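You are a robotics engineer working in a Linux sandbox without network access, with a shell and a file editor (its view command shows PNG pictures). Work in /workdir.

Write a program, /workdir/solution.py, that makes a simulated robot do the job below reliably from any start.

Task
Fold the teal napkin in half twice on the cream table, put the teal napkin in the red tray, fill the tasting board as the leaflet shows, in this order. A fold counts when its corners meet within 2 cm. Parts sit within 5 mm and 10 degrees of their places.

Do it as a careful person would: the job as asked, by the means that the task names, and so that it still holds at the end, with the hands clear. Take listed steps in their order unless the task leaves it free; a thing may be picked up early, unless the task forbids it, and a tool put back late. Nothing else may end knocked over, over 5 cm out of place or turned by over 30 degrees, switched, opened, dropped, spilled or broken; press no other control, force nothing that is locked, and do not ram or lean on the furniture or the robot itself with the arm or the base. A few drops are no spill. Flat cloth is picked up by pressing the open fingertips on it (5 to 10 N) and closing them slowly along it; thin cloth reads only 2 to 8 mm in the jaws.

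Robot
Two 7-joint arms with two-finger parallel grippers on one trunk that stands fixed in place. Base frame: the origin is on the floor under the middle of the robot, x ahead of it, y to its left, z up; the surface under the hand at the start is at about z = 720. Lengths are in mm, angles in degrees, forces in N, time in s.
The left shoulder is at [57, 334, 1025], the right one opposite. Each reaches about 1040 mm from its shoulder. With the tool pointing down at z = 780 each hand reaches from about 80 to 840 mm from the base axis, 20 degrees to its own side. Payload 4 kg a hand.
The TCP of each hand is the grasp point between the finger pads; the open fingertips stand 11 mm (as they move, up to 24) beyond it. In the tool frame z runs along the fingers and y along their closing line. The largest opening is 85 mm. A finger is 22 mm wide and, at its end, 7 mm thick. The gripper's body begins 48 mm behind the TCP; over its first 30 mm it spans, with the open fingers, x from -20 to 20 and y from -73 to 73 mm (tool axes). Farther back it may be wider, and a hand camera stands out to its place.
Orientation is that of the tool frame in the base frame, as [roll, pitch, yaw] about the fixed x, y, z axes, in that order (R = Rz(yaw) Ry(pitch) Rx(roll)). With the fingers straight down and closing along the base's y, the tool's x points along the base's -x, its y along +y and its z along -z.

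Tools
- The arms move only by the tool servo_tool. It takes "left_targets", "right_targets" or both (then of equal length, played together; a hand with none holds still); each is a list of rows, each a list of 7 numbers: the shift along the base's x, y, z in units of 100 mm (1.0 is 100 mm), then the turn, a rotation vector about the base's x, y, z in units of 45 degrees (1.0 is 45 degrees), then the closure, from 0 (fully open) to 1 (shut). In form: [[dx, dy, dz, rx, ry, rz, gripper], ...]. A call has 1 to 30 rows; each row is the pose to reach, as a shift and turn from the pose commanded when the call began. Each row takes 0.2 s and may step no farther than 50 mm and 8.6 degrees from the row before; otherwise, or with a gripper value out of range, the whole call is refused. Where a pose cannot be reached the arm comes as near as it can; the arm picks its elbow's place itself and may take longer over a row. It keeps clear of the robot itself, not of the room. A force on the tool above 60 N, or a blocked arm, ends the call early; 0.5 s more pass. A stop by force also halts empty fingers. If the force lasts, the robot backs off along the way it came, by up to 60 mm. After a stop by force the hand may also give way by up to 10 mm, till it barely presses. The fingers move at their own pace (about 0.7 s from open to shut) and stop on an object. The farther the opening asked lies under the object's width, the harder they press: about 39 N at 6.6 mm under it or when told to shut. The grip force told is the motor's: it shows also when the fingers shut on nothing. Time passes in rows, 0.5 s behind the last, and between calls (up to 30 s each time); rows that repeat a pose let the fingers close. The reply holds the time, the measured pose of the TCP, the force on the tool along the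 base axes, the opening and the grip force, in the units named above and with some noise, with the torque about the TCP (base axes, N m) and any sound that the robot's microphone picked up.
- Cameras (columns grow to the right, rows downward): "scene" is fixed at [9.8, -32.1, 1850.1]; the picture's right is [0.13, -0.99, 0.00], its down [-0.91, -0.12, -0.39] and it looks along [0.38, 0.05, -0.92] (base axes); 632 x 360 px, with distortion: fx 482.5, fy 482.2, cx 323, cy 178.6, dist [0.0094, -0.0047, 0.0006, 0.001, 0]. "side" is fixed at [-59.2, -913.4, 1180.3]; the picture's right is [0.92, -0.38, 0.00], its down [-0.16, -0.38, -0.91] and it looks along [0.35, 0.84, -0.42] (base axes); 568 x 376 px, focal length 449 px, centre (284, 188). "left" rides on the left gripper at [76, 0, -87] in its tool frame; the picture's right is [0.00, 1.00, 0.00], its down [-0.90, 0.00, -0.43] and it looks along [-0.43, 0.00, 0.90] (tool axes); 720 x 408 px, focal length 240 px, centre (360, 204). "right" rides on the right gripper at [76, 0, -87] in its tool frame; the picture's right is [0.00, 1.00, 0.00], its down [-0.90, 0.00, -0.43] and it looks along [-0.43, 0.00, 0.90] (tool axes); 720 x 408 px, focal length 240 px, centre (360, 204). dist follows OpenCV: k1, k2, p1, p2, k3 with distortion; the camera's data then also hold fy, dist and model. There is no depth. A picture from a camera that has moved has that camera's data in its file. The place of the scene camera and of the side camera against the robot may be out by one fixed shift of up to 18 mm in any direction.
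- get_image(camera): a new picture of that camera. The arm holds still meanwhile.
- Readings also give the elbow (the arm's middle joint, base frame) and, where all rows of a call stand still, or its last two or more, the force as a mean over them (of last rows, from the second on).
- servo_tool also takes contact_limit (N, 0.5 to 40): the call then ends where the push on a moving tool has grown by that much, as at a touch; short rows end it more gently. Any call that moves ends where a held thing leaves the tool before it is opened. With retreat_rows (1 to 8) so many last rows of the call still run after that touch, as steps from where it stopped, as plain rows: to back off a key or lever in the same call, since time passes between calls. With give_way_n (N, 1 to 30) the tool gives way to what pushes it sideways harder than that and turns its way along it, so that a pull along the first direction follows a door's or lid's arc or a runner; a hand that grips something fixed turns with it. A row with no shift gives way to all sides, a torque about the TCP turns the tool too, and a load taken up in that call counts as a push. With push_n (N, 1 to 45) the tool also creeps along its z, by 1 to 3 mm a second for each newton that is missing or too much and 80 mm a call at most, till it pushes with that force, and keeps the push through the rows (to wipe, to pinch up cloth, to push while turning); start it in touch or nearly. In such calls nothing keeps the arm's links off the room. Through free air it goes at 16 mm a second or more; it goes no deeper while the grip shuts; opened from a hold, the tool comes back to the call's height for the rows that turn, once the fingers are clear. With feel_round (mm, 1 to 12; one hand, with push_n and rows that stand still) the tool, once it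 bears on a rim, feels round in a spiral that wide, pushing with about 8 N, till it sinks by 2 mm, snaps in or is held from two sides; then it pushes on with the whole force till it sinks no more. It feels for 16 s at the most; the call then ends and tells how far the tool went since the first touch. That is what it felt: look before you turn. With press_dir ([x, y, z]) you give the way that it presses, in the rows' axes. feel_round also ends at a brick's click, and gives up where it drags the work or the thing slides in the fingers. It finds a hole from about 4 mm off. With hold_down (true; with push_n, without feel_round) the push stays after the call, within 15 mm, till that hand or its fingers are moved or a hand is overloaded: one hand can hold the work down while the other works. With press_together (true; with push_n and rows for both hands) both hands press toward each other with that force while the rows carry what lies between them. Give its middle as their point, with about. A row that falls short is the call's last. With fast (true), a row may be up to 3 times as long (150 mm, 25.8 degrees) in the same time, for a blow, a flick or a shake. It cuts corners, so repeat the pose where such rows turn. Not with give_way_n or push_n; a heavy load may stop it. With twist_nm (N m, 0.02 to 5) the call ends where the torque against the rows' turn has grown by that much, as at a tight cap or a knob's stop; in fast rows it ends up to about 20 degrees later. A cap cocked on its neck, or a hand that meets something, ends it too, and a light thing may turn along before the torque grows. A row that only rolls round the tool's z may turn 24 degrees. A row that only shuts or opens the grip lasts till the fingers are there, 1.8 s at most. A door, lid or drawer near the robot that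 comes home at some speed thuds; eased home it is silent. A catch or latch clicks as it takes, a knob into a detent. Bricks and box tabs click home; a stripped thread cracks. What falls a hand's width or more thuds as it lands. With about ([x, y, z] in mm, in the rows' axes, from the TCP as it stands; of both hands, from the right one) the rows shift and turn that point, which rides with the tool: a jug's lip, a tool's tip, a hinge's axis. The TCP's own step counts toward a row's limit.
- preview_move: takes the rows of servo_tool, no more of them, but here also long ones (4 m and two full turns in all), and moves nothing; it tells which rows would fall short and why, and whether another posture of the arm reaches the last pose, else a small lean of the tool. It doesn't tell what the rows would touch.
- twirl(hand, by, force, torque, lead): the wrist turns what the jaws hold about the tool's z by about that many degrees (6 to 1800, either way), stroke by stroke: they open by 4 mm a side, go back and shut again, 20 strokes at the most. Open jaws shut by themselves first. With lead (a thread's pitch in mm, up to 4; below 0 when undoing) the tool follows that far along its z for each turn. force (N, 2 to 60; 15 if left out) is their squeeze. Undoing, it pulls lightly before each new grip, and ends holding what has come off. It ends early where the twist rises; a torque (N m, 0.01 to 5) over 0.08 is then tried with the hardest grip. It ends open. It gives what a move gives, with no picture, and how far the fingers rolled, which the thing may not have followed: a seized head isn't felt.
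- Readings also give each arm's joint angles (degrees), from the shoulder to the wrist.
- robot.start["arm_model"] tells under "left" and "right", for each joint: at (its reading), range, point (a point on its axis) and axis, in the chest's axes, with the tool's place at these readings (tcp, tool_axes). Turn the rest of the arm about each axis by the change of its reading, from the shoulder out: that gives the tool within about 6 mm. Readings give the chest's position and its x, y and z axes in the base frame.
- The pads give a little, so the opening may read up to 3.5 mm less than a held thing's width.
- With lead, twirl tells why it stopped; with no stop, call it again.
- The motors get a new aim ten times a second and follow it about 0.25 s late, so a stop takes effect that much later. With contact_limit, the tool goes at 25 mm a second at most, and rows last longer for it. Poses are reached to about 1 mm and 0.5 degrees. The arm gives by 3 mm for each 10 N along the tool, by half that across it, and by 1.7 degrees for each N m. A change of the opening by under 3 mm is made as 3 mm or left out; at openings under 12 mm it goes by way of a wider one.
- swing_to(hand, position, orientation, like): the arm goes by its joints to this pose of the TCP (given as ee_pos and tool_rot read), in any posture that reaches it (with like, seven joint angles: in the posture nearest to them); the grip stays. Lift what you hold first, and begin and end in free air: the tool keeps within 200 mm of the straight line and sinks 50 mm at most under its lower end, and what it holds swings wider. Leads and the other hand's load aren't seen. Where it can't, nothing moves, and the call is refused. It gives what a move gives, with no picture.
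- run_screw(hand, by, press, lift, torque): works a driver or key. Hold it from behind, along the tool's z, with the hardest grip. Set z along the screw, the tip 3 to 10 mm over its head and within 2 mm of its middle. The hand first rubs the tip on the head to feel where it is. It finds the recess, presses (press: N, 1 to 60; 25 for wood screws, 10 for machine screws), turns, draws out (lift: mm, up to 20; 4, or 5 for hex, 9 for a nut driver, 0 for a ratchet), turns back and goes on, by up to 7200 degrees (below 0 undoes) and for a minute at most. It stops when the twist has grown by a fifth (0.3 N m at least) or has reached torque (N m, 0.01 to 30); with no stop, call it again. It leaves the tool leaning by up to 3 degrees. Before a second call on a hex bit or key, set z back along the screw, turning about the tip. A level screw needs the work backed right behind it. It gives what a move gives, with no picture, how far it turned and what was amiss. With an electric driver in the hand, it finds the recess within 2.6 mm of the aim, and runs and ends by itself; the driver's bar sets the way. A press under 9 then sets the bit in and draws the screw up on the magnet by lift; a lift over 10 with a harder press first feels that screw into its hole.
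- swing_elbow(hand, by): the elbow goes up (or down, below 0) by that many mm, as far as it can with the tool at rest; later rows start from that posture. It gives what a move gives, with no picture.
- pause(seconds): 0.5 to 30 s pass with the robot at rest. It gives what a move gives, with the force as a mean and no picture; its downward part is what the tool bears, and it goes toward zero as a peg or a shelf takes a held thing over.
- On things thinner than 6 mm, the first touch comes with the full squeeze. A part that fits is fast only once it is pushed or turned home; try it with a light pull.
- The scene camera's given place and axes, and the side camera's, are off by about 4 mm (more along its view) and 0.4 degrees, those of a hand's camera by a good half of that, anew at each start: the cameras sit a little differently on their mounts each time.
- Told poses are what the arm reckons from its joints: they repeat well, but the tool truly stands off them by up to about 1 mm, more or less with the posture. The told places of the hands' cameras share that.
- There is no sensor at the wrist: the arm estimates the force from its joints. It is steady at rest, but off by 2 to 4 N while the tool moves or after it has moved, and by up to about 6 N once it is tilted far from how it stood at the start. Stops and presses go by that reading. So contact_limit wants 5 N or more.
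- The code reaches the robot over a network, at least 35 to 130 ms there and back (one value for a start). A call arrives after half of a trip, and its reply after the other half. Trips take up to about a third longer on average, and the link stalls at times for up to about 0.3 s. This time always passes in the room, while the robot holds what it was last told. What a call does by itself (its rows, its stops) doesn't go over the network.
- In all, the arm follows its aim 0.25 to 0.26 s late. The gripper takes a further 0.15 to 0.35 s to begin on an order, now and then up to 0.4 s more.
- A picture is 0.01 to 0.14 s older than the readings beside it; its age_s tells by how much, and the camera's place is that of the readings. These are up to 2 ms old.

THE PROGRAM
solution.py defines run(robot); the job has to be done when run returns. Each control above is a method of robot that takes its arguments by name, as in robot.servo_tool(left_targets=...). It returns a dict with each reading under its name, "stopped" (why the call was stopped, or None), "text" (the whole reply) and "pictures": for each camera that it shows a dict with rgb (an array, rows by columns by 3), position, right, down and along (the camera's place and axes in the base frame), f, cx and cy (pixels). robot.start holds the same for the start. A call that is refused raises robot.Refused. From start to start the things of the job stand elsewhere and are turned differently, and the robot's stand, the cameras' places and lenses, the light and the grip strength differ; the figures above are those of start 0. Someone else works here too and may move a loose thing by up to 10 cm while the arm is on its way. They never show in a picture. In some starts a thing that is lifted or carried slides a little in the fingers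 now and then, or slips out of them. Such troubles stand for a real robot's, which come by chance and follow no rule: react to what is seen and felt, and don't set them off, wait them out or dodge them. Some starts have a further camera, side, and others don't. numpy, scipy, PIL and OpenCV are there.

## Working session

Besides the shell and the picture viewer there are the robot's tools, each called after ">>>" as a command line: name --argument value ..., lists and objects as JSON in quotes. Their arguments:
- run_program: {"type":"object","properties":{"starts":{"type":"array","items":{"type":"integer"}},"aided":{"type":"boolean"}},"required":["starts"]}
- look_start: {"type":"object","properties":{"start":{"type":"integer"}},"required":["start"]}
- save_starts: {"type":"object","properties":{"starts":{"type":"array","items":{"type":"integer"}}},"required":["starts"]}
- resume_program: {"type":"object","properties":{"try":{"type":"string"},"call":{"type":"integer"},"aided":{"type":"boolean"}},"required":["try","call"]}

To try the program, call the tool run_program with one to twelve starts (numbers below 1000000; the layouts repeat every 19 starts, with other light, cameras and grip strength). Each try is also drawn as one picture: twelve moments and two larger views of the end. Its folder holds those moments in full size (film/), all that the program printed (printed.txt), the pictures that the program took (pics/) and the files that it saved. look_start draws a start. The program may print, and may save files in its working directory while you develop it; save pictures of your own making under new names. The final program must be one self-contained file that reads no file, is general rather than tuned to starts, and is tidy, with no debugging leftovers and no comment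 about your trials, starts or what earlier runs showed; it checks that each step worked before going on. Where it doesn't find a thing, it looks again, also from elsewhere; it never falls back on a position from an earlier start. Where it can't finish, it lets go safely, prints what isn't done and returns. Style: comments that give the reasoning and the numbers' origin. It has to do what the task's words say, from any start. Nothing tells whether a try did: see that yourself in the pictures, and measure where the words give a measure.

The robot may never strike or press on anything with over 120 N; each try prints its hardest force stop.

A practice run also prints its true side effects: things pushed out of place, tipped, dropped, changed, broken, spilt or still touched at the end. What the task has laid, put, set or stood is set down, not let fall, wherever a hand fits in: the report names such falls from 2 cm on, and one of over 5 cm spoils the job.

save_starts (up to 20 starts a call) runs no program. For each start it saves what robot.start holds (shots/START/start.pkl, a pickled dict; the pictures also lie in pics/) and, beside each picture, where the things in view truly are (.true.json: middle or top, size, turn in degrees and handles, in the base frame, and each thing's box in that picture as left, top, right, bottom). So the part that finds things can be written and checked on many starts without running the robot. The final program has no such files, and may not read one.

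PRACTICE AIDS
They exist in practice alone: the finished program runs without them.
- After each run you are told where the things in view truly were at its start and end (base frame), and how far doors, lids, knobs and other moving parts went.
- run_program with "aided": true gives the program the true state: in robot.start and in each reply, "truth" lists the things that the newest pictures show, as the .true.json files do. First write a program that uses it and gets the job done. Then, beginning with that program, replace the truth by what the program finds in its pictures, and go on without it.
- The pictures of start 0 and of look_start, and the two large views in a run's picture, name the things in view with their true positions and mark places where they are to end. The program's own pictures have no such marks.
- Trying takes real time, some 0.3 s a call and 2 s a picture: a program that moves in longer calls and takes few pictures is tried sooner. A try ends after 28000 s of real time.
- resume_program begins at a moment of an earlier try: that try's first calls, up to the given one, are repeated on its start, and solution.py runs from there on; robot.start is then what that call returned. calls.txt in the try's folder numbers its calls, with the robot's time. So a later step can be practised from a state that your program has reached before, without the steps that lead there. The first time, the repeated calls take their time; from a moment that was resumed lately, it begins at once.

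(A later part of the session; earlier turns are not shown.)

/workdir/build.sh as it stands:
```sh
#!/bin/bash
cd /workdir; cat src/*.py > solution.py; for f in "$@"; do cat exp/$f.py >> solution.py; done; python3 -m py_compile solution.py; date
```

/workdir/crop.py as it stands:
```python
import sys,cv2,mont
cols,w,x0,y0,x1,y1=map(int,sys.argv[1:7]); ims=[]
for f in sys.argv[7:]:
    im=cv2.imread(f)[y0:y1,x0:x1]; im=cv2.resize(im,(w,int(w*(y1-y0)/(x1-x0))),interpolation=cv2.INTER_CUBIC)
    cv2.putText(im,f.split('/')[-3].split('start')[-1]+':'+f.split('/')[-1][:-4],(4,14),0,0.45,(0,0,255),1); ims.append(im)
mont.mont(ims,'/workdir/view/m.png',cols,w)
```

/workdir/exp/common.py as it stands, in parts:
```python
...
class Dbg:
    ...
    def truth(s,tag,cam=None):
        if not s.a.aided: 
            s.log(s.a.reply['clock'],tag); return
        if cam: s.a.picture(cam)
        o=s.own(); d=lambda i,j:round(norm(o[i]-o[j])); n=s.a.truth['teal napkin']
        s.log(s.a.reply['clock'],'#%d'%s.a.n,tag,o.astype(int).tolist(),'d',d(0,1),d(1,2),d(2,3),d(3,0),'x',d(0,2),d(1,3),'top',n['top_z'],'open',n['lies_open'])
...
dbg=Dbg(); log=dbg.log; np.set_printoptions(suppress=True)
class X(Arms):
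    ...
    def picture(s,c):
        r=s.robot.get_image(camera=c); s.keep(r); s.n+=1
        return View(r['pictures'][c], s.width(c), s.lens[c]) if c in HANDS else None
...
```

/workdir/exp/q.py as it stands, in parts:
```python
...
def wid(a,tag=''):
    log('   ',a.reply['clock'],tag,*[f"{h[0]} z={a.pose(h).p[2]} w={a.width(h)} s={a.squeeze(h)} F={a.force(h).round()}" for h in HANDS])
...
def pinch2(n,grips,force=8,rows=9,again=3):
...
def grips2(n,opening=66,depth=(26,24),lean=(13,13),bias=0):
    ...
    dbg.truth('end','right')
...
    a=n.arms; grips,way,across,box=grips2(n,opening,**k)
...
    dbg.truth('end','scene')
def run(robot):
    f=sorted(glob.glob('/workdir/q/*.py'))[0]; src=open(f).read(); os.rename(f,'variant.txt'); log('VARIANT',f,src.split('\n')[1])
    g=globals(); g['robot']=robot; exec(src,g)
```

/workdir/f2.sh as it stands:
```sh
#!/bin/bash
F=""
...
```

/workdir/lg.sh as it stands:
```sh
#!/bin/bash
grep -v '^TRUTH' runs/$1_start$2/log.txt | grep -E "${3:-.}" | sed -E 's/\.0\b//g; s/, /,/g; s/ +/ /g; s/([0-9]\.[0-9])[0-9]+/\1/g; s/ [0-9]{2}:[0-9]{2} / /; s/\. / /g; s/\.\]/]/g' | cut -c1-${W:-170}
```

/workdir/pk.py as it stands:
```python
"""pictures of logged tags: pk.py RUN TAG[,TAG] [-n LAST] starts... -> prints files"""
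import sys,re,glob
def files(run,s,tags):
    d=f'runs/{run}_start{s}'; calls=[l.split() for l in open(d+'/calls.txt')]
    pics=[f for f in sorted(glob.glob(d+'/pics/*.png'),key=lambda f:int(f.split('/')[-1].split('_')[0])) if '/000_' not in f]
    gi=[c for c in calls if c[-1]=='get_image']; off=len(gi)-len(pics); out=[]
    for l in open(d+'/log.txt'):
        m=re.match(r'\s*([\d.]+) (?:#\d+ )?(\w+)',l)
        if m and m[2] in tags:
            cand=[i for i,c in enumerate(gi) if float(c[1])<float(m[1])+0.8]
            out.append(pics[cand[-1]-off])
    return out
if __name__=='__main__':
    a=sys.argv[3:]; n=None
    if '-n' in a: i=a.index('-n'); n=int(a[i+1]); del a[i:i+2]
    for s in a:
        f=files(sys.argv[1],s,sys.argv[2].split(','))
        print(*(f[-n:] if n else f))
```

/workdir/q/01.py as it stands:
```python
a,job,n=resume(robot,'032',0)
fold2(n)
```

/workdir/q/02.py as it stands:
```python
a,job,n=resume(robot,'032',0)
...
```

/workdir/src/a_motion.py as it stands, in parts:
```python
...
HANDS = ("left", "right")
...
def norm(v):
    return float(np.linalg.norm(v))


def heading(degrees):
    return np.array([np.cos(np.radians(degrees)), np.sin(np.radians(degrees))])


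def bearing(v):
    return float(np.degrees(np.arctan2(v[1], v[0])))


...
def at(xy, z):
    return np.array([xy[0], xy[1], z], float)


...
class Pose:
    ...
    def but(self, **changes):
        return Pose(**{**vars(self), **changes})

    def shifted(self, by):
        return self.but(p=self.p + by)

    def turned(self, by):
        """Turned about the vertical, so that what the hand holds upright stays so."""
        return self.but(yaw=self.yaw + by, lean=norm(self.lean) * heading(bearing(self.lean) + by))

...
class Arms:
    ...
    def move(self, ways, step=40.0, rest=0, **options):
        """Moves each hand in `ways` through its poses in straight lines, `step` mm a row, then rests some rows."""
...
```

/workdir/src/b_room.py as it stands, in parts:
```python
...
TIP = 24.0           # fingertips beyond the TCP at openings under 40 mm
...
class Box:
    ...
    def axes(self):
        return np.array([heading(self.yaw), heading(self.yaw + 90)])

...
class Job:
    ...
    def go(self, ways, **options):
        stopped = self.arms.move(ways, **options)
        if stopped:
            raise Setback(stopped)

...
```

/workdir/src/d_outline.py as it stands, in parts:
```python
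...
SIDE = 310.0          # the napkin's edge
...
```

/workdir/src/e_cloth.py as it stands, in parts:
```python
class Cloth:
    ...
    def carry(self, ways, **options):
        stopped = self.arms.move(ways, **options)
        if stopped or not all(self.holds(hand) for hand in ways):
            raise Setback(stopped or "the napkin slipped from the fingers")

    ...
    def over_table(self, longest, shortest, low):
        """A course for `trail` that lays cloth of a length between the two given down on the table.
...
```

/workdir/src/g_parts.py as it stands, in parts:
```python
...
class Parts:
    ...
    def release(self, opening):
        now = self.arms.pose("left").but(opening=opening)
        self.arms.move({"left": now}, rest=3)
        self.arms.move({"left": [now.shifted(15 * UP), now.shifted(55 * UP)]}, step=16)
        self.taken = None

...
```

>>> resume_program --try "032_start0" --call 133 --aided true

```text
start 0: the program ran to its end; ended at 333 s after 24 calls; force stops 0; side effects: none; picture: runs/039_start0/film.png
truly, at the start (base frame, mm): teal napkin middle [493.0, -136.0, 740.0], its own corners [[496.0, -26.0, 721.0], [550.0, -143.0, 739.0], [552.0, -195.0, 721.0], [437.0, -163.0, 721.0]], 21% lying open; cream table top [505.0, -100.0, 720.0], turned -90.0 degrees; red tray top [384.0, -403.0, 724.0], turned -84.0 degrees; vanilla taster middle [428.0, 224.0, 750.0], turned 161.0 degrees; wafer roll middle [557.0, 356.0, 762.0], turned -95.0 degrees; gelato spoon middle [547.0, 237.0, 771.0], turned -95.0 degrees; strawberry taster middle [460.0, 82.0, 750.0], turned -44.0 degrees; wafer roll middle [554.0, 317.0, 762.0], turned -95.0 degrees; gelato spoon middle [543.0, 197.0, 771.0], turned -95.0 degrees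; chocolate taster middle [466.0, 393.0, 750.0], turned 99.0 degrees; wafer roll middle [550.0, 277.0, 762.0], turned -95.0 degrees; gelato spoon middle [540.0, 157.0, 771.0], turned -95.0 degrees; table number middle [536.0, 117.0, 771.0], turned -95.0 degrees; garnish rack middle [547.0, 237.0, 734.0], turned -95.0 degrees; tasting leaflet middle [699.0, 310.0, 853.0], turned -90.0 degrees; tasting board middle [330.0, 225.0, 730.0], turned -90.0 degrees
truly, at the end (base frame, mm): teal napkin middle [470.0, -159.0, 724.0], its own corners [[438.0, -231.0, 721.0], [406.0, -233.0, 729.0], [400.0, -229.0, 730.0], [425.0, -216.0, 720.0]], 23% lying open; cream table top [505.0, -100.0, 720.0], turned -90.0 degrees; red tray top [384.0, -484.0, 724.0], turned -84.0 degrees; vanilla taster middle [428.0, 224.0, 750.0], turned 161.0 degrees; wafer roll middle [557.0, 356.0, 762.0], turned -95.0 degrees; gelato spoon middle [547.0, 237.0, 771.0], turned -95.0 degrees; strawberry taster middle [460.0, 82.0, 750.0], turned -44.0 degrees; wafer roll middle [554.0, 317.0, 762.0], turned -95.0 degrees; gelato spoon middle [543.0, 197.0, 771.0], turned -95.0 degrees; chocolate taster middle [466.0, 393.0, 750.0], turned 99.0 degrees; wafer roll middle [550.0, 277.0, 762.0], turned -95.0 degrees; gelato spoon middle [540.0, 157.0, 771.0], turned -95.0 degrees; table number middle [536.0, 117.0, 771.0], turned -95.0 degrees; red tray middle [384.0, -484.0, 730.0], turned -84.0 degrees; garnish rack middle [547.0, 237.0, 734.0], turned -95.0 degrees; tasting leaflet middle [699.0, 310.0, 853.0], turned -90.0 degrees
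```

```bash
cd /workdir; ls runs | tail -3; ./f2.sh 038_0 039_0; python3 crop.py 4 400 180 120 540 330 $(ls runs/038_start0/pics/*right.png | tail -9 | head -8) $(ls runs/039_start0/pics/*{right,left}.png | sort -t/ -k4 -n | tail -4)
```

```text
037_start0
038_start0
039_start0
VARIANT /workdir/q/01.py scan(n,[-5,-30,20,-55,45,70,-80,0])
offset -5
 323.2 pinch l 8.8/39 r 2.4/39 | l 10.4/35 r 2.4/38 | l 10.4/38 r 2.4/39 | l 10.4/36 r 2.4/38
323.2 #16 pinched [[565,-252,721],[316,-216,723],[305,-210,724],[568,-247,721]] d 252 13 266 6 x 263 254 top 743 open 0.4
offset -30
 347.6 pinch l 3.6/39 r 5.6/5 | l 3.6/38 r 4/8 | l 3.2/39 r 3.2/39
347.6 #24 pinched [[560,-245,723],[331,-225,722],[319,-225,722],[558,-243,721]] d 230 12 240 3 x 242 228 top 749 open 0.4
offset 20
 370.2 pinch l 4.4/5 r 3.2/39 | l 2.8/18 r 3.2/38
370.2 #31 pinched [[566,-239,721],[323,-214,722],[309,-210,722],[570,-231,721]] d 244 15 262 9 x 259 248 top 750 open 0.4
offset -55
 400.3 pinch l 5.2/4 r 10/38 | l 4/13 r 3.2/12 | l 3.6/39 r 3.6/5 | l 3.6/39 r 2.8/39
400.3 #40 pinched [[550,-242,721],[325,-205,724],[311,-196,721],[555,-235,721]] d 228 17 247 9 x 243 232 top 754 open 0.3
offset 45
 413.7 pinch l 2.4/38 r 2.8/36
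413.7 #46 pinched [[557,-253,721],[329,-210,723],[317,-203,723],[559,-251,721]] d 232 14 247 3 x 245 234 top 757 open 0.3
offset 70
 437.9 pinch l 3.2/39 r 6/5 | l 3.2/39 r 4/10 | l 3.2/39 r 3.2/39
437.9 #54 pinched [[554,-249,723],[338,-223,723],[326,-218,723],[562,-228,721]] d 218 13 236 23 x 230 224 top 746 open 0.3
offset -80
 471 pinch l 6.4/4 r 6.4/4 | l 4.4/39 r 4.8/8 | l 6/5 r 4/39 | l 4.4/39 r 4/39
471 #63 pinched [[508,-255,721],[344,-218,721],[332,-215,720],[513,-248,721]] d 168 12 184 9 x 180 172 top 770 open 0.2
offset 0
 490 pinch l 3.6/38 r 5.6/6 | l 3.6/38 r 4/39
490 #70 pinched [[493,-255,723],[352,-233,722],[336,-226,723],[497,-251,721]] d 143 17 163 6 x 160 146 top 756 open 0.2
493.8 #73 end [[512,-258,721],[319,-222,721],[305,-213,723],[513,-254,721]] d 196 17 212 4 x 212 197 top 747 open 0.3
VARIANT /workdir/q/02.py fold2(n)
 317.4 pinch l 2.8/39 r 2.8/39
317.4 #12 pinched [[561,-252,721],[322,-219,724],[318,-216,724],[566,-246,721]] d 241 5 250 8 x 246 246 top 753 open 0.4
317.4 #13 pinched [[561,-252,721],[322,-219,724],[318,-216,724],[566,-246,721]] d 241 5 250 8 x 246 246 top 753 open 0.4
 319.7 half l z=805.1 w=2.8 s=38.5 F=[ 1 -3 0] r z=806.4 w=2.8 s=38.7 F=[ 1 2 -0]
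319.7 #15 half [[536,-245,721],[354,-221,723],[351,-218,723],[541,-239,721]] d 184 4 191 8 x 187 188 top 810 open 0.3
 322 hang l z=894 w=2.8 s=38.3 F=[ 0 -3 0] r z=895.4 w=2.8 s=38.6 F=[0 2 0]
322 #17 hang [[444,-230,734],[408,-228,766],[417,-228,759],[431,-211,725]] d 48 11 41 25 x 37 50 top 899 open 0.0
326.1 #20 down [[437,-231,721],[395,-228,726],[393,-225,726],[425,-216,720]] d 42 4 34 19 x 45 33 top 765 open 0.1
 326.1 down l z=760.9 w=2.8 s=38.9 F=[ 1 -2 1] r z=760.2 w=2.8 s=39.1 F=[1 2 1]
333 #24 end [[438,-231,721],[406,-233,729],[400,-229,730],[425,-216,720]] d 33 7 30 20 x 39 27 top 744 open 0.2ls: cannot access 'runs/038_start0/pics/*left.png': No such file or directory
```

View /workdir/view/m.png

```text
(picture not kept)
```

```bash
cd /workdir && rm -f q/*.py && python3 - <<'E'
s=open('exp/q.py').read()
i=s.index('def fold2'); j=s.index("def run(robot)")
s=s[:i]+'''def fold2(n,opening=66,force=8,stretch=2,rows=9,drag=70,low=22,pitch=0,release=(24,30,35),**k):
    a=n.arms; grips,way,across,box=grips2(n,opening,**k)
    pinch2(n,grips,force,rows); dbg.truth('pinched','right')
    ends={h:a.pose(h).but(opening=0.0).shifted(at(s*stretch/2*across,0)) for h,s in zip(grips,(-1,1))}
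    L=SIDE/2-opening/2+4; c=n.over_table(L+8,L-6,low); x0=c[0][0]+drag-110
    def pose(g,x,z,p=0):
        q=g.but(lean=g.lean-p*way); return q.but(p=g.p+TIP*g.axes[:,2]+at(x*way,z)-TIP*q.axes[:,2])
    n.carry({h:[pose(g,0,20),pose(g,0,L+35),pose(g,-x0,L+35)] for h,g in ends.items()},step=20,rest=3); dbg.truth('hang','right')
    n.carry({h:[pose(g,110-drag-b,z) for b,z in c] for h,g in ends.items()},step=22); dbg.truth('down','right')
    n.carry({h:[pose(g,110,low,pitch)] for h,g in ends.items()},step=14); dbg.truth('dragged','right'); wid(a)
    now={h:a.pose(h).but(opening=release[0]) for h in HANDS}; a.move(now,rest=2); dbg.truth('opened','right')
    a.move({h:[p.shifted(at(release[1]*way,release[2])),p.shifted(at(1.2*release[1]*way,release[2]+40))] for h,p in now.items()},step=14)
    n.job.go({h:a.pose(h).shifted(at(90*s*across,60)) for h,s in zip(HANDS,(1,-1))}); n.spine=way; n.centre=box.centre+30*way
    dbg.truth('end','scene')
'''+s[j:]
s=s.replace("bias=10","bias=0")
open('exp/q.py','w').write(s)
E
./build.sh common q; printf "a,job,n=resume(robot,'032',0)\nfold2(n)\n" > q/01.py;  printf "a,job,n=resume(robot,'032',0)\nfold2(n,opening=70,low=12,release=(20,0,40))\n" > q/02.py
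cat > f2.sh <<'E'
#!/bin/bash
F=""
for r in "$@"; do W=150 ./lg.sh ${r%_*} ${r#*_} | grep -vE "spot|area|grips|near|#3 look"; F="$F $(ls runs/${r%_*}_start${r#*_}/pics/*right.png | tail -5) $(ls runs/${r%_*}_start${r#*_}/pics/*scene.png | tail -1)"; done
python3 crop.py 6 280 220 60 520 330 $F
E
```

```text
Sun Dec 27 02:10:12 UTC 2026
```

>>> resume_program --try "032_start0" --call 133 --aided true

```text
start 0: the program ran to its end; ended at 338 s after 24 calls; force stops 0; side effects: none; picture: runs/040_start0/film.png
truly, at the start (base frame, mm): teal napkin middle [493.0, -136.0, 740.0], its own corners [[496.0, -26.0, 721.0], [550.0, -143.0, 739.0], [552.0, -195.0, 721.0], [437.0, -163.0, 721.0]], 21% lying open; cream table top [505.0, -100.0, 720.0], turned -90.0 degrees; red tray top [384.0, -403.0, 724.0], turned -84.0 degrees; vanilla taster middle [428.0, 224.0, 750.0], turned 161.0 degrees; wafer roll middle [557.0, 356.0, 762.0], turned -95.0 degrees; gelato spoon middle [547.0, 237.0, 771.0], turned -95.0 degrees; strawberry taster middle [460.0, 82.0, 750.0], turned -44.0 degrees; wafer roll middle [554.0, 317.0, 762.0], turned -95.0 degrees; gelato spoon middle [543.0, 197.0, 771.0], turned -95.0 degrees; chocolate taster middle [466.0, 393.0, 750.0], turned 99.0 degrees; wafer roll middle [550.0, 277.0, 762.0], turned -95.0 degrees; gelato spoon middle [540.0, 157.0, 771.0], turned -95.0 degrees; table number middle [536.0, 117.0, 771.0], turned -95.0 degrees; garnish rack middle [547.0, 237.0, 734.0], turned -95.0 degrees; tasting leaflet middle [699.0, 310.0, 853.0], turned -90.0 degrees; tasting board middle [330.0, 225.0, 730.0], turned -90.0 degrees
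truly, at the end (base frame, mm): teal napkin middle [516.0, -167.0, 724.0], its own corners [[450.0, -242.0, 721.0], [431.0, -230.0, 725.0], [429.0, -232.0, 725.0], [436.0, -218.0, 721.0]], 26% lying open; cream table top [505.0, -100.0, 720.0], turned -90.0 degrees; red tray top [384.0, -484.0, 724.0], turned -84.0 degrees; vanilla taster middle [428.0, 224.0, 750.0], turned 161.0 degrees; wafer roll middle [557.0, 356.0, 762.0], turned -95.0 degrees; gelato spoon middle [547.0, 237.0, 771.0], turned -95.0 degrees; strawberry taster middle [460.0, 82.0, 750.0], turned -44.0 degrees; wafer roll middle [554.0, 317.0, 762.0], turned -95.0 degrees; gelato spoon middle [543.0, 197.0, 771.0], turned -95.0 degrees; chocolate taster middle [466.0, 393.0, 750.0], turned 99.0 degrees; wafer roll middle [550.0, 277.0, 762.0], turned -95.0 degrees; gelato spoon middle [540.0, 157.0, 771.0], turned -95.0 degrees; table number middle [536.0, 117.0, 771.0], turned -95.0 degrees; red tray middle [384.0, -484.0, 730.0], turned -84.0 degrees; garnish rack middle [547.0, 237.0, 734.0], turned -95.0 degrees; tasting leaflet middle [699.0, 310.0, 853.0], turned -90.0 degrees
```

>>> resume_program --try "032_start0" --call 133 --aided true

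```text
start 0: the program ran to its end; ended at 333 s after 23 calls; force stops 0; side effects: none; picture: runs/041_start0/film.png
truly, at the start (base frame, mm): teal napkin middle [493.0, -136.0, 740.0], its own corners [[496.0, -26.0, 721.0], [550.0, -143.0, 739.0], [552.0, -195.0, 721.0], [437.0, -163.0, 721.0]], 21% lying open; cream table top [505.0, -100.0, 720.0], turned -90.0 degrees; red tray top [384.0, -403.0, 724.0], turned -84.0 degrees; vanilla taster middle [428.0, 224.0, 750.0], turned 161.0 degrees; wafer roll middle [557.0, 356.0, 762.0], turned -95.0 degrees; gelato spoon middle [547.0, 237.0, 771.0], turned -95.0 degrees; strawberry taster middle [460.0, 82.0, 750.0], turned -44.0 degrees; wafer roll middle [554.0, 317.0, 762.0], turned -95.0 degrees; gelato spoon middle [543.0, 197.0, 771.0], turned -95.0 degrees; chocolate taster middle [466.0, 393.0, 750.0], turned 99.0 degrees; wafer roll middle [550.0, 277.0, 762.0], turned -95.0 degrees; gelato spoon middle [540.0, 157.0, 771.0], turned -95.0 degrees; table number middle [536.0, 117.0, 771.0], turned -95.0 degrees; garnish rack middle [547.0, 237.0, 734.0], turned -95.0 degrees; tasting leaflet middle [699.0, 310.0, 853.0], turned -90.0 degrees; tasting board middle [330.0, 225.0, 730.0], turned -90.0 degrees
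truly, at the end (base frame, mm): teal napkin middle [520.0, -166.0, 723.0], its own corners [[446.0, -239.0, 721.0], [434.0, -216.0, 727.0], [431.0, -216.0, 726.0], [436.0, -229.0, 724.0]], 27% lying open; cream table top [505.0, -100.0, 720.0], turned -90.0 degrees; red tray top [384.0, -484.0, 724.0], turned -84.0 degrees; vanilla taster middle [428.0, 224.0, 750.0], turned 161.0 degrees; wafer roll middle [557.0, 356.0, 762.0], turned -95.0 degrees; gelato spoon middle [547.0, 237.0, 771.0], turned -95.0 degrees; strawberry taster middle [460.0, 82.0, 750.0], turned -44.0 degrees; wafer roll middle [554.0, 317.0, 762.0], turned -95.0 degrees; gelato spoon middle [543.0, 197.0, 771.0], turned -95.0 degrees; chocolate taster middle [466.0, 393.0, 750.0], turned 99.0 degrees; wafer roll middle [550.0, 277.0, 762.0], turned -95.0 degrees; gelato spoon middle [540.0, 157.0, 771.0], turned -95.0 degrees; table number middle [536.0, 117.0, 771.0], turned -95.0 degrees; red tray middle [384.0, -484.0, 730.0], turned -84.0 degrees; garnish rack middle [547.0, 237.0, 734.0], turned -95.0 degrees; tasting leaflet middle [699.0, 310.0, 853.0], turned -90.0 degrees
```

```bash
cd /workdir; ./f2.sh 040_0 041_0
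```

```text
VARIANT /workdir/q/01.py fold2(n)
 323 pinch l 2.8/39 r 6.8/11 | l 2.8/39 r 2.8/38
323 #13 pinched [[558,-247,721],[319,-214,724],[315,-212,724],[559,-240,721]] d 241 4 246 7 x 246 241 top 753 open 0.4
327.8 #15 hang [[303,-218,758],[264,-201,758],[278,-205,753],[292,-189,747]] d 43 15 22 33 x 29 32 top 909 open 0.0
331.1 #17 down [[383,-235,721],[363,-222,726],[360,-224,725],[368,-211,721]] d 24 4 16 28 x 26 13 top 774 open 0.2
332.9 #19 dragged [[451,-242,721],[432,-229,726],[429,-232,725],[437,-218,722]] d 24 4 16 28 x 24 13 top 775 open 0.2
 332.9 l z=769.4 w=2.4 s=38.7 F=[ 1 -2 1] r z=768.9 w=2.8 s=38.6 F=[-1 0 -0]
334.8 #21 opened [[450,-242,721],[431,-230,725],[429,-232,725],[436,-219,721]] d 23 3 15 27 x 24 13 top 764 open 0.2
338 #24 end [[450,-242,721],[431,-230,725],[429,-232,725],[436,-218,721]] d 23 3 16 28 x 24 14 top 744 open 0.2
VARIANT /workdir/q/02.py fold2(n,opening=70,low=12,release=(20,0,40))
 317.4 pinch l 2.8/39 r 2.8/39
317.4 #12 pinched [[558,-251,721],[322,-211,723],[316,-209,723],[560,-245,721]] d 239 6 247 6 x 246 240 top 755 open 0.3
322.4 #14 hang [[289,-217,756],[261,-186,760],[271,-191,751],[270,-205,752]] d 42 14 14 23 x 32 22 top 910 open 0.0
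325.9 #16 down [[376,-230,721],[362,-205,727],[361,-206,725],[366,-220,724]] d 29 2 15 14 x 29 16 top 767 open 0.2
327.8 #18 dragged [[446,-240,721],[431,-214,727],[430,-215,725],[436,-229,724]] d 31 2 15 15 x 30 16 top 767 open 0.2
 327.8 l z=758.5 w=2.8 s=39.2 F=[-1 -3 2] r z=759.9 w=2.8 s=39.1 F=[-1 3 1]
329.4 #20 opened [[446,-240,721],[431,-214,726],[430,-215,725],[436,-229,724]] d 30 2 15 15 x 30 16 top 765 open 0.2
333.2 #23 end [[446,-239,721],[434,-216,727],[431,-216,726],[436,-229,724]] d 27 3 14 14 x 28 13 top 740 open 0.2
```

View /workdir/view/m.png

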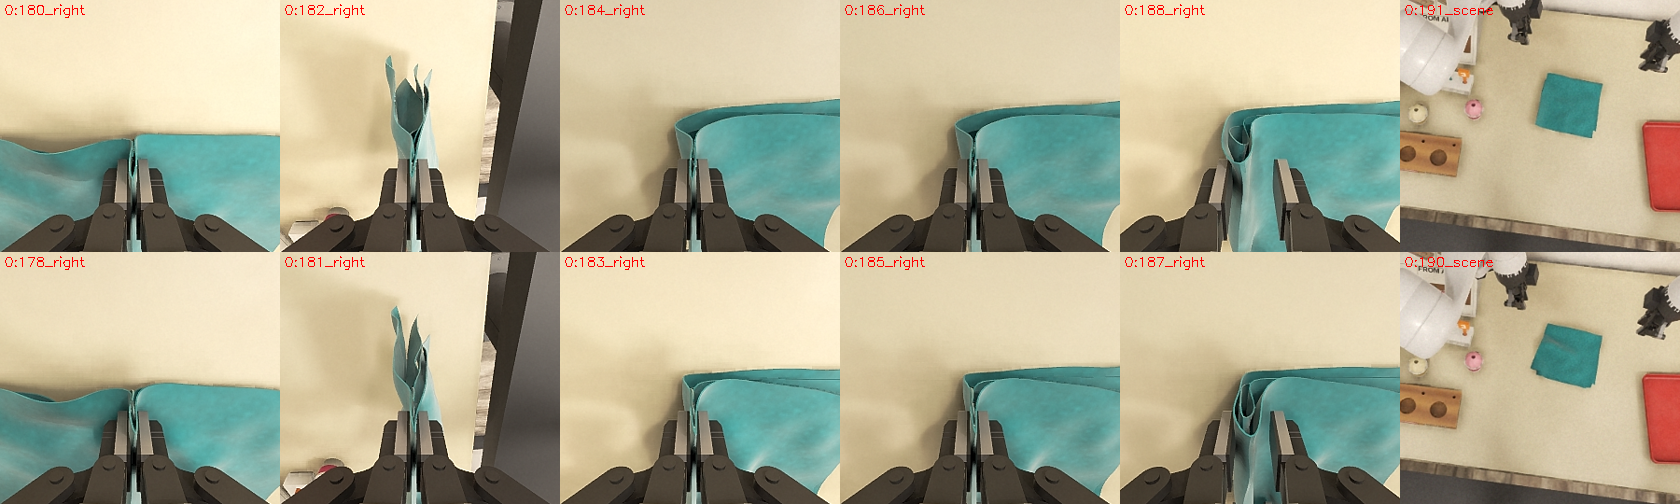

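```bash
cd /workdir && rm -f q/*.py && python3 - <<'E'
s=open('exp/q.py').read()
j=s.index("def run(robot)")
s=s[:j]+'''def fold3(n,opening=70,force=8,stretch=2,rows=9,low=14,dip=30,pitch=30,release=(20,15,40),shake=0,**k):
    a=n.arms; grips,way,across,box=grips2(n,opening,**k)
    pinch2(n,grips,force,rows); dbg.truth('pinched','right')
    tips={h:n.tips(h) for h in grips}; mid=(tips['left']+tips['right'])/2; span=norm(tips['left']-tips['right'])+stretch; turn=-bearing(way)
    base={h:a.pose(h).but(opening=0.0) for h in grips}; L=SIDE/2-opening/2+4; edge=n.room.near_edge; x0=max(edge-35,(edge+150)/2)
    def pose(h,x,z,p=0,t=1):
        q=base[h].turned(turn*t); q=q.but(lean=q.lean-p*heading(0)); s=1 if h=='left' else -1
        return q.but(p=at(np.array([x,mid[1]])+s*span/2*heading(90-turn*(1-t)),mid[2]+z)-TIP*q.axes[:,2])
    n.carry({h:[pose(h,mid[0],20,0,0),pose(h,mid[0],L+45,0,0),pose(h,x0+60,L+45,pitch),pose(h,x0,L+45,pitch)] for h in HANDS},step=20,rest=4); dbg.truth('hang','right'); a.picture('side')
    n.carry({h:[pose(h,x0,dip,pitch)] for h in HANDS},step=20,rest=2); dbg.truth('dipped','right')
    n.carry({h:[pose(h,edge+30,dip,pitch),pose(h,edge+110,low+4,pitch),pose(h,edge+190,low,pitch)] for h in HANDS},step=14); dbg.truth('dragged','right'); wid(a)
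    now={h:a.pose(h).but(opening=release[0]) for h in HANDS}; a.move(now,rest=2); dbg.truth('opened','right'); way=heading(0)
    a.move({h:[p.shifted(at(release[1]*way,release[2])),p.shifted(at(1.2*release[1]*way,release[2]+40))] for h,p in now.items()},step=14)
    n.job.go({h:a.pose(h).shifted(at(90*s*across,60)) for h,s in zip(HANDS,(1,-1))}); n.spine=way; n.centre=np.array([edge+120,mid[1]])
    dbg.truth('end','scene')
'''+s[j:]
open('exp/q.py','w').write(s)
E
./build.sh common q; printf "a,job,n=resume(robot,'032',0)\nfold3(n)\n" > q/01.py;  printf "a,job,n=resume(robot,'032',0)\nfold3(n,opening=66,stretch=6,dip=20,depth=(22,22))\n" > q/02.py
```

```text
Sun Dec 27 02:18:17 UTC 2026
```

>>> resume_program --try "032_start0" --call 133 --aided true

```text
start 0: the program ran to its end; ended at 336 s after 24 calls; force stops 0; side effects: none; picture: runs/042_start0/film.png
truly, at the start (base frame, mm): teal napkin middle [493.0, -136.0, 740.0], its own corners [[496.0, -26.0, 721.0], [550.0, -143.0, 739.0], [552.0, -195.0, 721.0], [437.0, -163.0, 721.0]], 21% lying open; cream table top [505.0, -100.0, 720.0], turned -90.0 degrees; red tray top [384.0, -403.0, 724.0], turned -84.0 degrees; vanilla taster middle [428.0, 224.0, 750.0], turned 161.0 degrees; wafer roll middle [557.0, 356.0, 762.0], turned -95.0 degrees; gelato spoon middle [547.0, 237.0, 771.0], turned -95.0 degrees; strawberry taster middle [460.0, 82.0, 750.0], turned -44.0 degrees; wafer roll middle [554.0, 317.0, 762.0], turned -95.0 degrees; gelato spoon middle [543.0, 197.0, 771.0], turned -95.0 degrees; chocolate taster middle [466.0, 393.0, 750.0], turned 99.0 degrees; wafer roll middle [550.0, 277.0, 762.0], turned -95.0 degrees; gelato spoon middle [540.0, 157.0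, 771.0], turned -95.0 degrees; table number middle [536.0, 117.0, 771.0], turned -95.0 degrees; garnish rack middle [547.0, 237.0, 734.0], turned -95.0 degrees; tasting leaflet middle [699.0, 310.0, 853.0], turned -90.0 degrees; tasting board middle [330.0, 225.0, 730.0], turned -90.0 degrees
truly, at the end (base frame, mm): teal napkin middle [350.0, -154.0, 724.0], its own corners [[272.0, -233.0, 721.0], [277.0, -194.0, 743.0], [271.0, -209.0, 726.0], [257.0, -215.0, 723.0]], 28% lying open; cream table top [505.0, -100.0, 720.0], turned -90.0 degrees; red tray top [384.0, -484.0, 724.0], turned -84.0 degrees; vanilla taster middle [428.0, 224.0, 750.0], turned 161.0 degrees; wafer roll middle [557.0, 356.0, 762.0], turned -95.0 degrees; gelato spoon middle [547.0, 237.0, 771.0], turned -95.0 degrees; strawberry taster middle [460.0, 82.0, 750.0], turned -44.0 degrees; wafer roll middle [554.0, 317.0, 762.0], turned -95.0 degrees; gelato spoon middle [543.0, 197.0, 771.0], turned -95.0 degrees; chocolate taster middle [466.0, 393.0, 750.0], turned 99.0 degrees; wafer roll middle [550.0, 277.0, 762.0], turned -95.0 degrees; gelato spoon middle [540.0, 157.0, 771.0], turned -95.0 degrees; table number middle [536.0, 117.0, 771.0], turned -95.0 degrees; red tray middle [384.0, -484.0, 730.0], turned -84.0 degrees; tasting board middle [330.0, 225.0, 730.0], turned -90.0 degrees; garnish rack middle [547.0, 237.0, 734.0], turned -95.0 degrees
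```

>>> resume_program --try "032_start0" --call 133 --aided true

```text
start 0: the program ran to its end; ended at 345 s after 25 calls; force stops 0; side effects: none; picture: runs/043_start0/film.png
truly, at the start (base frame, mm): teal napkin middle [493.0, -136.0, 740.0], its own corners [[496.0, -26.0, 721.0], [550.0, -143.0, 739.0], [552.0, -195.0, 721.0], [437.0, -163.0, 721.0]], 21% lying open; cream table top [505.0, -100.0, 720.0], turned -90.0 degrees; red tray top [384.0, -403.0, 724.0], turned -84.0 degrees; vanilla taster middle [428.0, 224.0, 750.0], turned 161.0 degrees; wafer roll middle [557.0, 356.0, 762.0], turned -95.0 degrees; gelato spoon middle [547.0, 237.0, 771.0], turned -95.0 degrees; strawberry taster middle [460.0, 82.0, 750.0], turned -44.0 degrees; wafer roll middle [554.0, 317.0, 762.0], turned -95.0 degrees; gelato spoon middle [543.0, 197.0, 771.0], turned -95.0 degrees; chocolate taster middle [466.0, 393.0, 750.0], turned 99.0 degrees; wafer roll middle [550.0, 277.0, 762.0], turned -95.0 degrees; gelato spoon middle [540.0, 157.0, 771.0], turned -95.0 degrees; table number middle [536.0, 117.0, 771.0], turned -95.0 degrees; garnish rack middle [547.0, 237.0, 734.0], turned -95.0 degrees; tasting leaflet middle [699.0, 310.0, 853.0], turned -90.0 degrees; tasting board middle [330.0, 225.0, 730.0], turned -90.0 degrees
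truly, at the end (base frame, mm): teal napkin middle [344.0, -161.0, 723.0], its own corners [[272.0, -236.0, 721.0], [271.0, -235.0, 727.0], [268.0, -235.0, 726.0], [274.0, -232.0, 723.0]], 24% lying open; cream table top [505.0, -100.0, 720.0], turned -90.0 degrees; red tray top [384.0, -484.0, 724.0], turned -84.0 degrees; vanilla taster middle [428.0, 224.0, 750.0], turned 161.0 degrees; wafer roll middle [557.0, 356.0, 762.0], turned -95.0 degrees; gelato spoon middle [547.0, 237.0, 771.0], turned -95.0 degrees; strawberry taster middle [460.0, 82.0, 750.0], turned -44.0 degrees; wafer roll middle [554.0, 317.0, 762.0], turned -95.0 degrees; gelato spoon middle [543.0, 197.0, 771.0], turned -95.0 degrees; chocolate taster middle [466.0, 393.0, 750.0], turned 99.0 degrees; wafer roll middle [550.0, 277.0, 762.0], turned -95.0 degrees; gelato spoon middle [540.0, 157.0, 771.0], turned -95.0 degrees; table number middle [536.0, 117.0, 771.0], turned -95.0 degrees; red tray middle [384.0, -484.0, 730.0], turned -84.0 degrees; tasting board middle [330.0, 225.0, 730.0], turned -90.0 degrees; garnish rack middle [547.0, 237.0, 734.0], turned -95.0 degrees
```

```bash
cd /workdir; ./f2.sh 042_0 043_0; cp view/m.png view/a.png; python3 crop.py 4 420 180 80 420 280 runs/04[23]_start0/pics/*side.png; python3 -c "
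import cv2,numpy as np; a=cv2.imread('view/a.png'); b=cv2.imread('view/m.png'); cv2.imwrite('view/m.png',np.vstack([a,b]))"
```

```text
VARIANT /workdir/q/01.py fold3(n)
 317.8 pinch l 2.8/37 r 2.8/39
317.8 #12 pinched [[562,-247,721],[319,-209,723],[314,-206,724],[570,-239,721]] d 246 6 258 11 x 251 253 top 755 open 0.4
324.1 #14 hang [[185,-233,764],[142,-199,776],[159,-203,767],[171,-208,745]] d 56 20 26 34 x 40 43 top 915 open 0.0
326.6 #17 dipped [[178,-232,628],[138,-192,747],[160,-191,647],[165,-208,610]] d 132 102 41 33 x 49 141 top 780 open 0.1
330.5 #19 dragged [[272,-233,721],[276,-193,742],[270,-209,726],[257,-215,723]] d 45 23 15 24 x 25 35 top 764 open 0.2
 330.5 l z=758.2 w=2.8 s=36.3 F=[-1 -3 -0] r z=757.5 w=2.8 s=39.6 F=[-0 0 1]
332.3 #21 opened [[272,-233,721],[273,-194,738],[270,-209,726],[257,-215,723]] d 43 19 15 24 x 25 30 top 759 open 0.2
335.7 #24 end [[272,-233,721],[277,-194,743],[271,-209,726],[257,-215,723]] d 45 23 16 24 x 25 35 top 748 open 0.2
VARIANT /workdir/q/02.py fold3(n,opening=66,stretch=6,dip=20,depth=(22,22))
 326.4 pinch l 2.8/39 r 7.2/5 | l 2.8/39 r 2.8/39
326.4 #13 pinched [[560,-250,721],[320,-219,723],[317,-218,723],[563,-245,721]] d 242 3 247 6 x 245 244 top 753 open 0.4
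332.7 #15 hang [[185,-234,765],[149,-235,775],[162,-234,766],[174,-229,764]] d 37 16 13 12 x 23 28 top 917 open 0.0
335.4 #18 dipped [[179,-234,617],[146,-235,628],[166,-234,618],[168,-230,616]] d 35 22 5 12 x 13 26 top 769 open 0.0
339.3 #20 dragged [[272,-236,721],[270,-235,727],[268,-235,726],[274,-233,723]] d 6 2 7 4 x 6 6 top 763 open 0.2
 339.3 l z=757.8 w=2.8 s=38.7 F=[-1 -7 -1] r z=758.6 w=2.8 s=39 F=[-1 3 -0]
341.4 #22 opened [[272,-236,721],[269,-235,726],[268,-235,726],[274,-232,723]] d 6 1 7 5 x 6 7 top 757 open 0.2
344.8 #25 end [[272,-236,721],[271,-235,727],[268,-235,726],[274,-232,723]] d 6 3 7 5 x 6 6 top 740 open 0.2
```

View /workdir/view/m.png

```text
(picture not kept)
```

```bash
cd /workdir; ls -d runs/032*; W=170 ./lg.sh 032 1917 | sed -n '/SURVEY/,$p' | head -60; for s in 22 6; do W=120 ./lg.sh 032 $s | tail -8; done
```

```text
runs/032_start0
runs/032_start10
runs/032_start13
runs/032_start1900
runs/032_start1905
runs/032_start1909
runs/032_start1912
runs/032_start1917
runs/032_start20
runs/032_start22
runs/032_start27
runs/032_start6
SURVEY 41.1 53:11
STEP number 108 48.4
 found rack 0.9 [699 186] err [1.1 3.9] 0
53 #25 AIM number [0.5 4.2]
 57.8 gripped foot [707.3 66.2 727 ] true [707 63 727] tilt 0 yaw -86 w 9.2 18.1 F [ 1 -0 -0]
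 61.8 foot [0.4 3.5] w 5.4 foot [586.4 286.3 800 ] true [586 280 800] tilt 0 yaw -90 w 8.8 18.3 F [ 0 -1 0]
 hole [-0.6 -0.2 0 ] 0.4
 65.4 above foot [510.4 283 746.2] to mouth [ 0.2 -0.1 6.2] true [510 277 746] tilt 0 yaw -90 w 8.8 17.5 F [-0 0 -0]
 67.2 lowered foot [511 283.8 740 ] to mouth [ 0.7 0.7 -0 ] true [511 277 740] tilt 0 yaw -90 w 8.8 18.2 F [-0 -0 1]
 69 foot [ 0.1 -0.1] w 5.4 foot [585.6 282.6 799.6] true [585 276 800] tilt 0 yaw -90 w 8.8 18.2 F [-0 0 0]
 hole [-0 -0 0] 0.4
 72.7 above foot [510.1 283.7 746.5] to mouth [-0.2 0.6 6.5] true [510 277 747] tilt 0 yaw -90 w 8.8 18.1 F [-0 -0 1]
 74.5 lowered foot [510 283 739.9] to mouth [-0.3 -0.1 -0.1] true [510 277 740] tilt 0 yaw -90 w 8.8 18.6 F [-0 -0 1]
STOP servo_tool stopped in row 3 (left hand): it sank and bears again,or is held from two sides; the commanded pose is now the measured one
 84.2 felt foot [511.5 286.8 725.8] to mouth [ 1.3 3.7 -14.2] true [512 280 726] tilt 1 yaw -90 w 8.8 18.3 F [-1 -1 7]
clock: 84.2
left_ee_pos: [511.8,283.9,810]
left_tool_rot: [179.5,-0.1,-90.2]
left_wrist_force: [0.4,0.1,1.9]
left_mean force: [-0.5,-0.6,6.9]
left_moment: [0.1,-0.0,0.2]
left_grip_width: 8.8
left_finger_force: 18.3
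left_joint angles: [0.7,37.6,-7.2,102.5,6.4,40.9,78.9]
left_el
 85.8 pushed foot [512.4 286.5 725.8] to mouth [ 2.2 3.4 -14.2] true [512 280 726] tilt 1 yaw -90 w 8.8 18.5 F [-2 0 11]
 89.9 released true [512 280 726] tilt 0 yaw -90 w 24 0.1 F [ 0 0 -0]
STEP vanilla taster 89.9
 found vanilla 0.8 [592 202] err [-1.2 2.5] 
92.6 #52 AIM vanilla taster [0.3 1.4]
 97.1 gripped foot [594.2 200.4 720 ] true [594 199 720] tilt 0 yaw -117 w 48.4 17.9 F [ 1 0 -0]
 103.2 above foot [473.9 263.5 745.7] to mouth [1.1 0.1 5.7] true [473 263 746] tilt 0 yaw -153 w 48.4 17.6 F [ 1 0 -0]
 106 lowered foot [472.6 262.9 725.9] to mouth [ -0.2 -0.5 -14.1] true [473 262 726] tilt 0 yaw -153 w 48.4 17.6 F [ 0 -1 1]
 109.2 released true [473 262 726] tilt 0 yaw -152 w 62 0.1 F [ 1 -0 -0]
STEP strawberry taster 109.2
 found strawberry 0.9 [602 10] err [0.6 0.4] 
111.8 #66 AIM strawberry taster [0.3 1.5]
 116.3 gripped foot [601.5 11.3 720 ] true [538 15 720] tilt 0 yaw 81 w 46 0.2 F [ 1 -0 0]
SETBACK the fingers missed the part
 found strawberry 0.8 [538 16] err [-0.3 1 ] 
 found strawberry 0.9 [537 16] err [-1.2 1.4] 
131.8 #79 AIM strawberry taster [-0.3 0.9]
 136.3 gripped foot [537.8 16.2 720 ] true [538 16 720] tilt 0 yaw 81 w 48.4 17.7 F [ 1 -1 1]
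 141.6 above foot [473.1 184.1 745.5] to mouth [0.5 0.7 5.5] true [473 184 745] tilt 0 yaw 54 w 48.4 17.2 F [-0 -1 -0]
 144.4 lowered foot [472.6 182.9 726.4] to mouth [ 0.1 -0.5 -13.6] true [473 182 726] tilt 0 yaw 54 w 48.4 17.9 F [ 1 -0 1]
 147.6 released true [473 182 726] tilt 0 yaw 54 w 62 0 F [ 1 -1 0]
STEP chocolate taster 147.6
 found chocolate 0.8 [602 342] err [-1.5 1 ] 
149.9 #93 AIM chocolate taster [-0.2 0.9]
 154.5 gripped foot [603.8 341.9 720 ] true [605 341 720] tilt 0 yaw -65 w 48.4 17.3 F [ 1 -1 0]
 160.9 above foot [472.7 103 746.3] to mouth [ 0.5 -0.4 6.3] true [473 102 746] tilt 0 yaw -65 w 48.4 17.5 F [1 1 1]
 163.9 lowered foot [472.4 103.1 726.1] to mouth [ 0.2 -0.3 -13.9] true [473 102 726] tilt 0 yaw -65 w 48.4 17.4 F [ 1 -0 2]
 167.1 released true [473 102 726] tilt 0 yaw -65 w 62 0.1 F [ 0 -0 -0]
STEP vanilla wafer 167.1
 found rack 1.0 [699 183] err [1.1 0.8] 0.2
169.6 #107 AIM wafer [1.2 0.7]
 175.1 gripped foot [696 222.7 727 ] true [696 222 727] tilt 0 yaw -86 w 6.8 14.5 F [1 0 1]
SETBACK the fingers missed the part
 found rack 0.9 [698 183] err [0.2 0.8] 0
 found rack 1.0 [698 183] err [0.2 1.2] 0.2
 found board 1.0 [331 222] err [ 1.1 -2.7] 0.2
 found board 0.9 [331 229] err [0.7 4.4] 0.4
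lens left [ 2.9 1.3 -0.6] 8 0.2
 found board 9.0 [330 226] err [-0.4 0.6] 0
 found vanilla 0.7 [437 100] err [-2 -0.5] 
 found strawberry 0.4 [577 19] err [-5 34.1] 
 found strawberry 0.2 [437 100] err [-145 114.5] 
 found strawberry 0.2 [437 101] err [-144.5 115.8] 
 found board 0.9 [383 326] err [2.7 1.3] 0.2
 found board 0.9 [379 324] err [-1.3 -1.3] 0
lens left [-1.2 -1.7 -4.9] 8 0.3
 found board 9.0 [379 325] err [-0.9 -0.4] -0.2
 found vanilla 0.8 [473 358] err [-2.7 -0.1] 
 found strawberry 0.3 [620 129] err [-22.5 31.6] 
 found strawberry 0.2 [473 358] err [-169.7 260.9] 
 found strawberry 0.2 [474 359] err [-169.2 261.8] 
```

```bash
cd /workdir && F=$(for s in 1900 1905 1912 1917; do python3 pk.py 032 foot $s | tr ' ' '\n' | sed -n '1p;$p'; done); echo $F; python3 crop.py 4 400 300 130 420 270 $F
```

```text
runs/032_start1900/pics/039_left.png runs/032_start1900/pics/059_left.png runs/032_start1905/pics/040_left.png runs/032_start1905/pics/205_left.png runs/032_start1912/pics/040_left.png runs/032_start1912/pics/190_left.png runs/032_start1917/pics/039_left.png runs/032_start1917/pics/048_left.png
```

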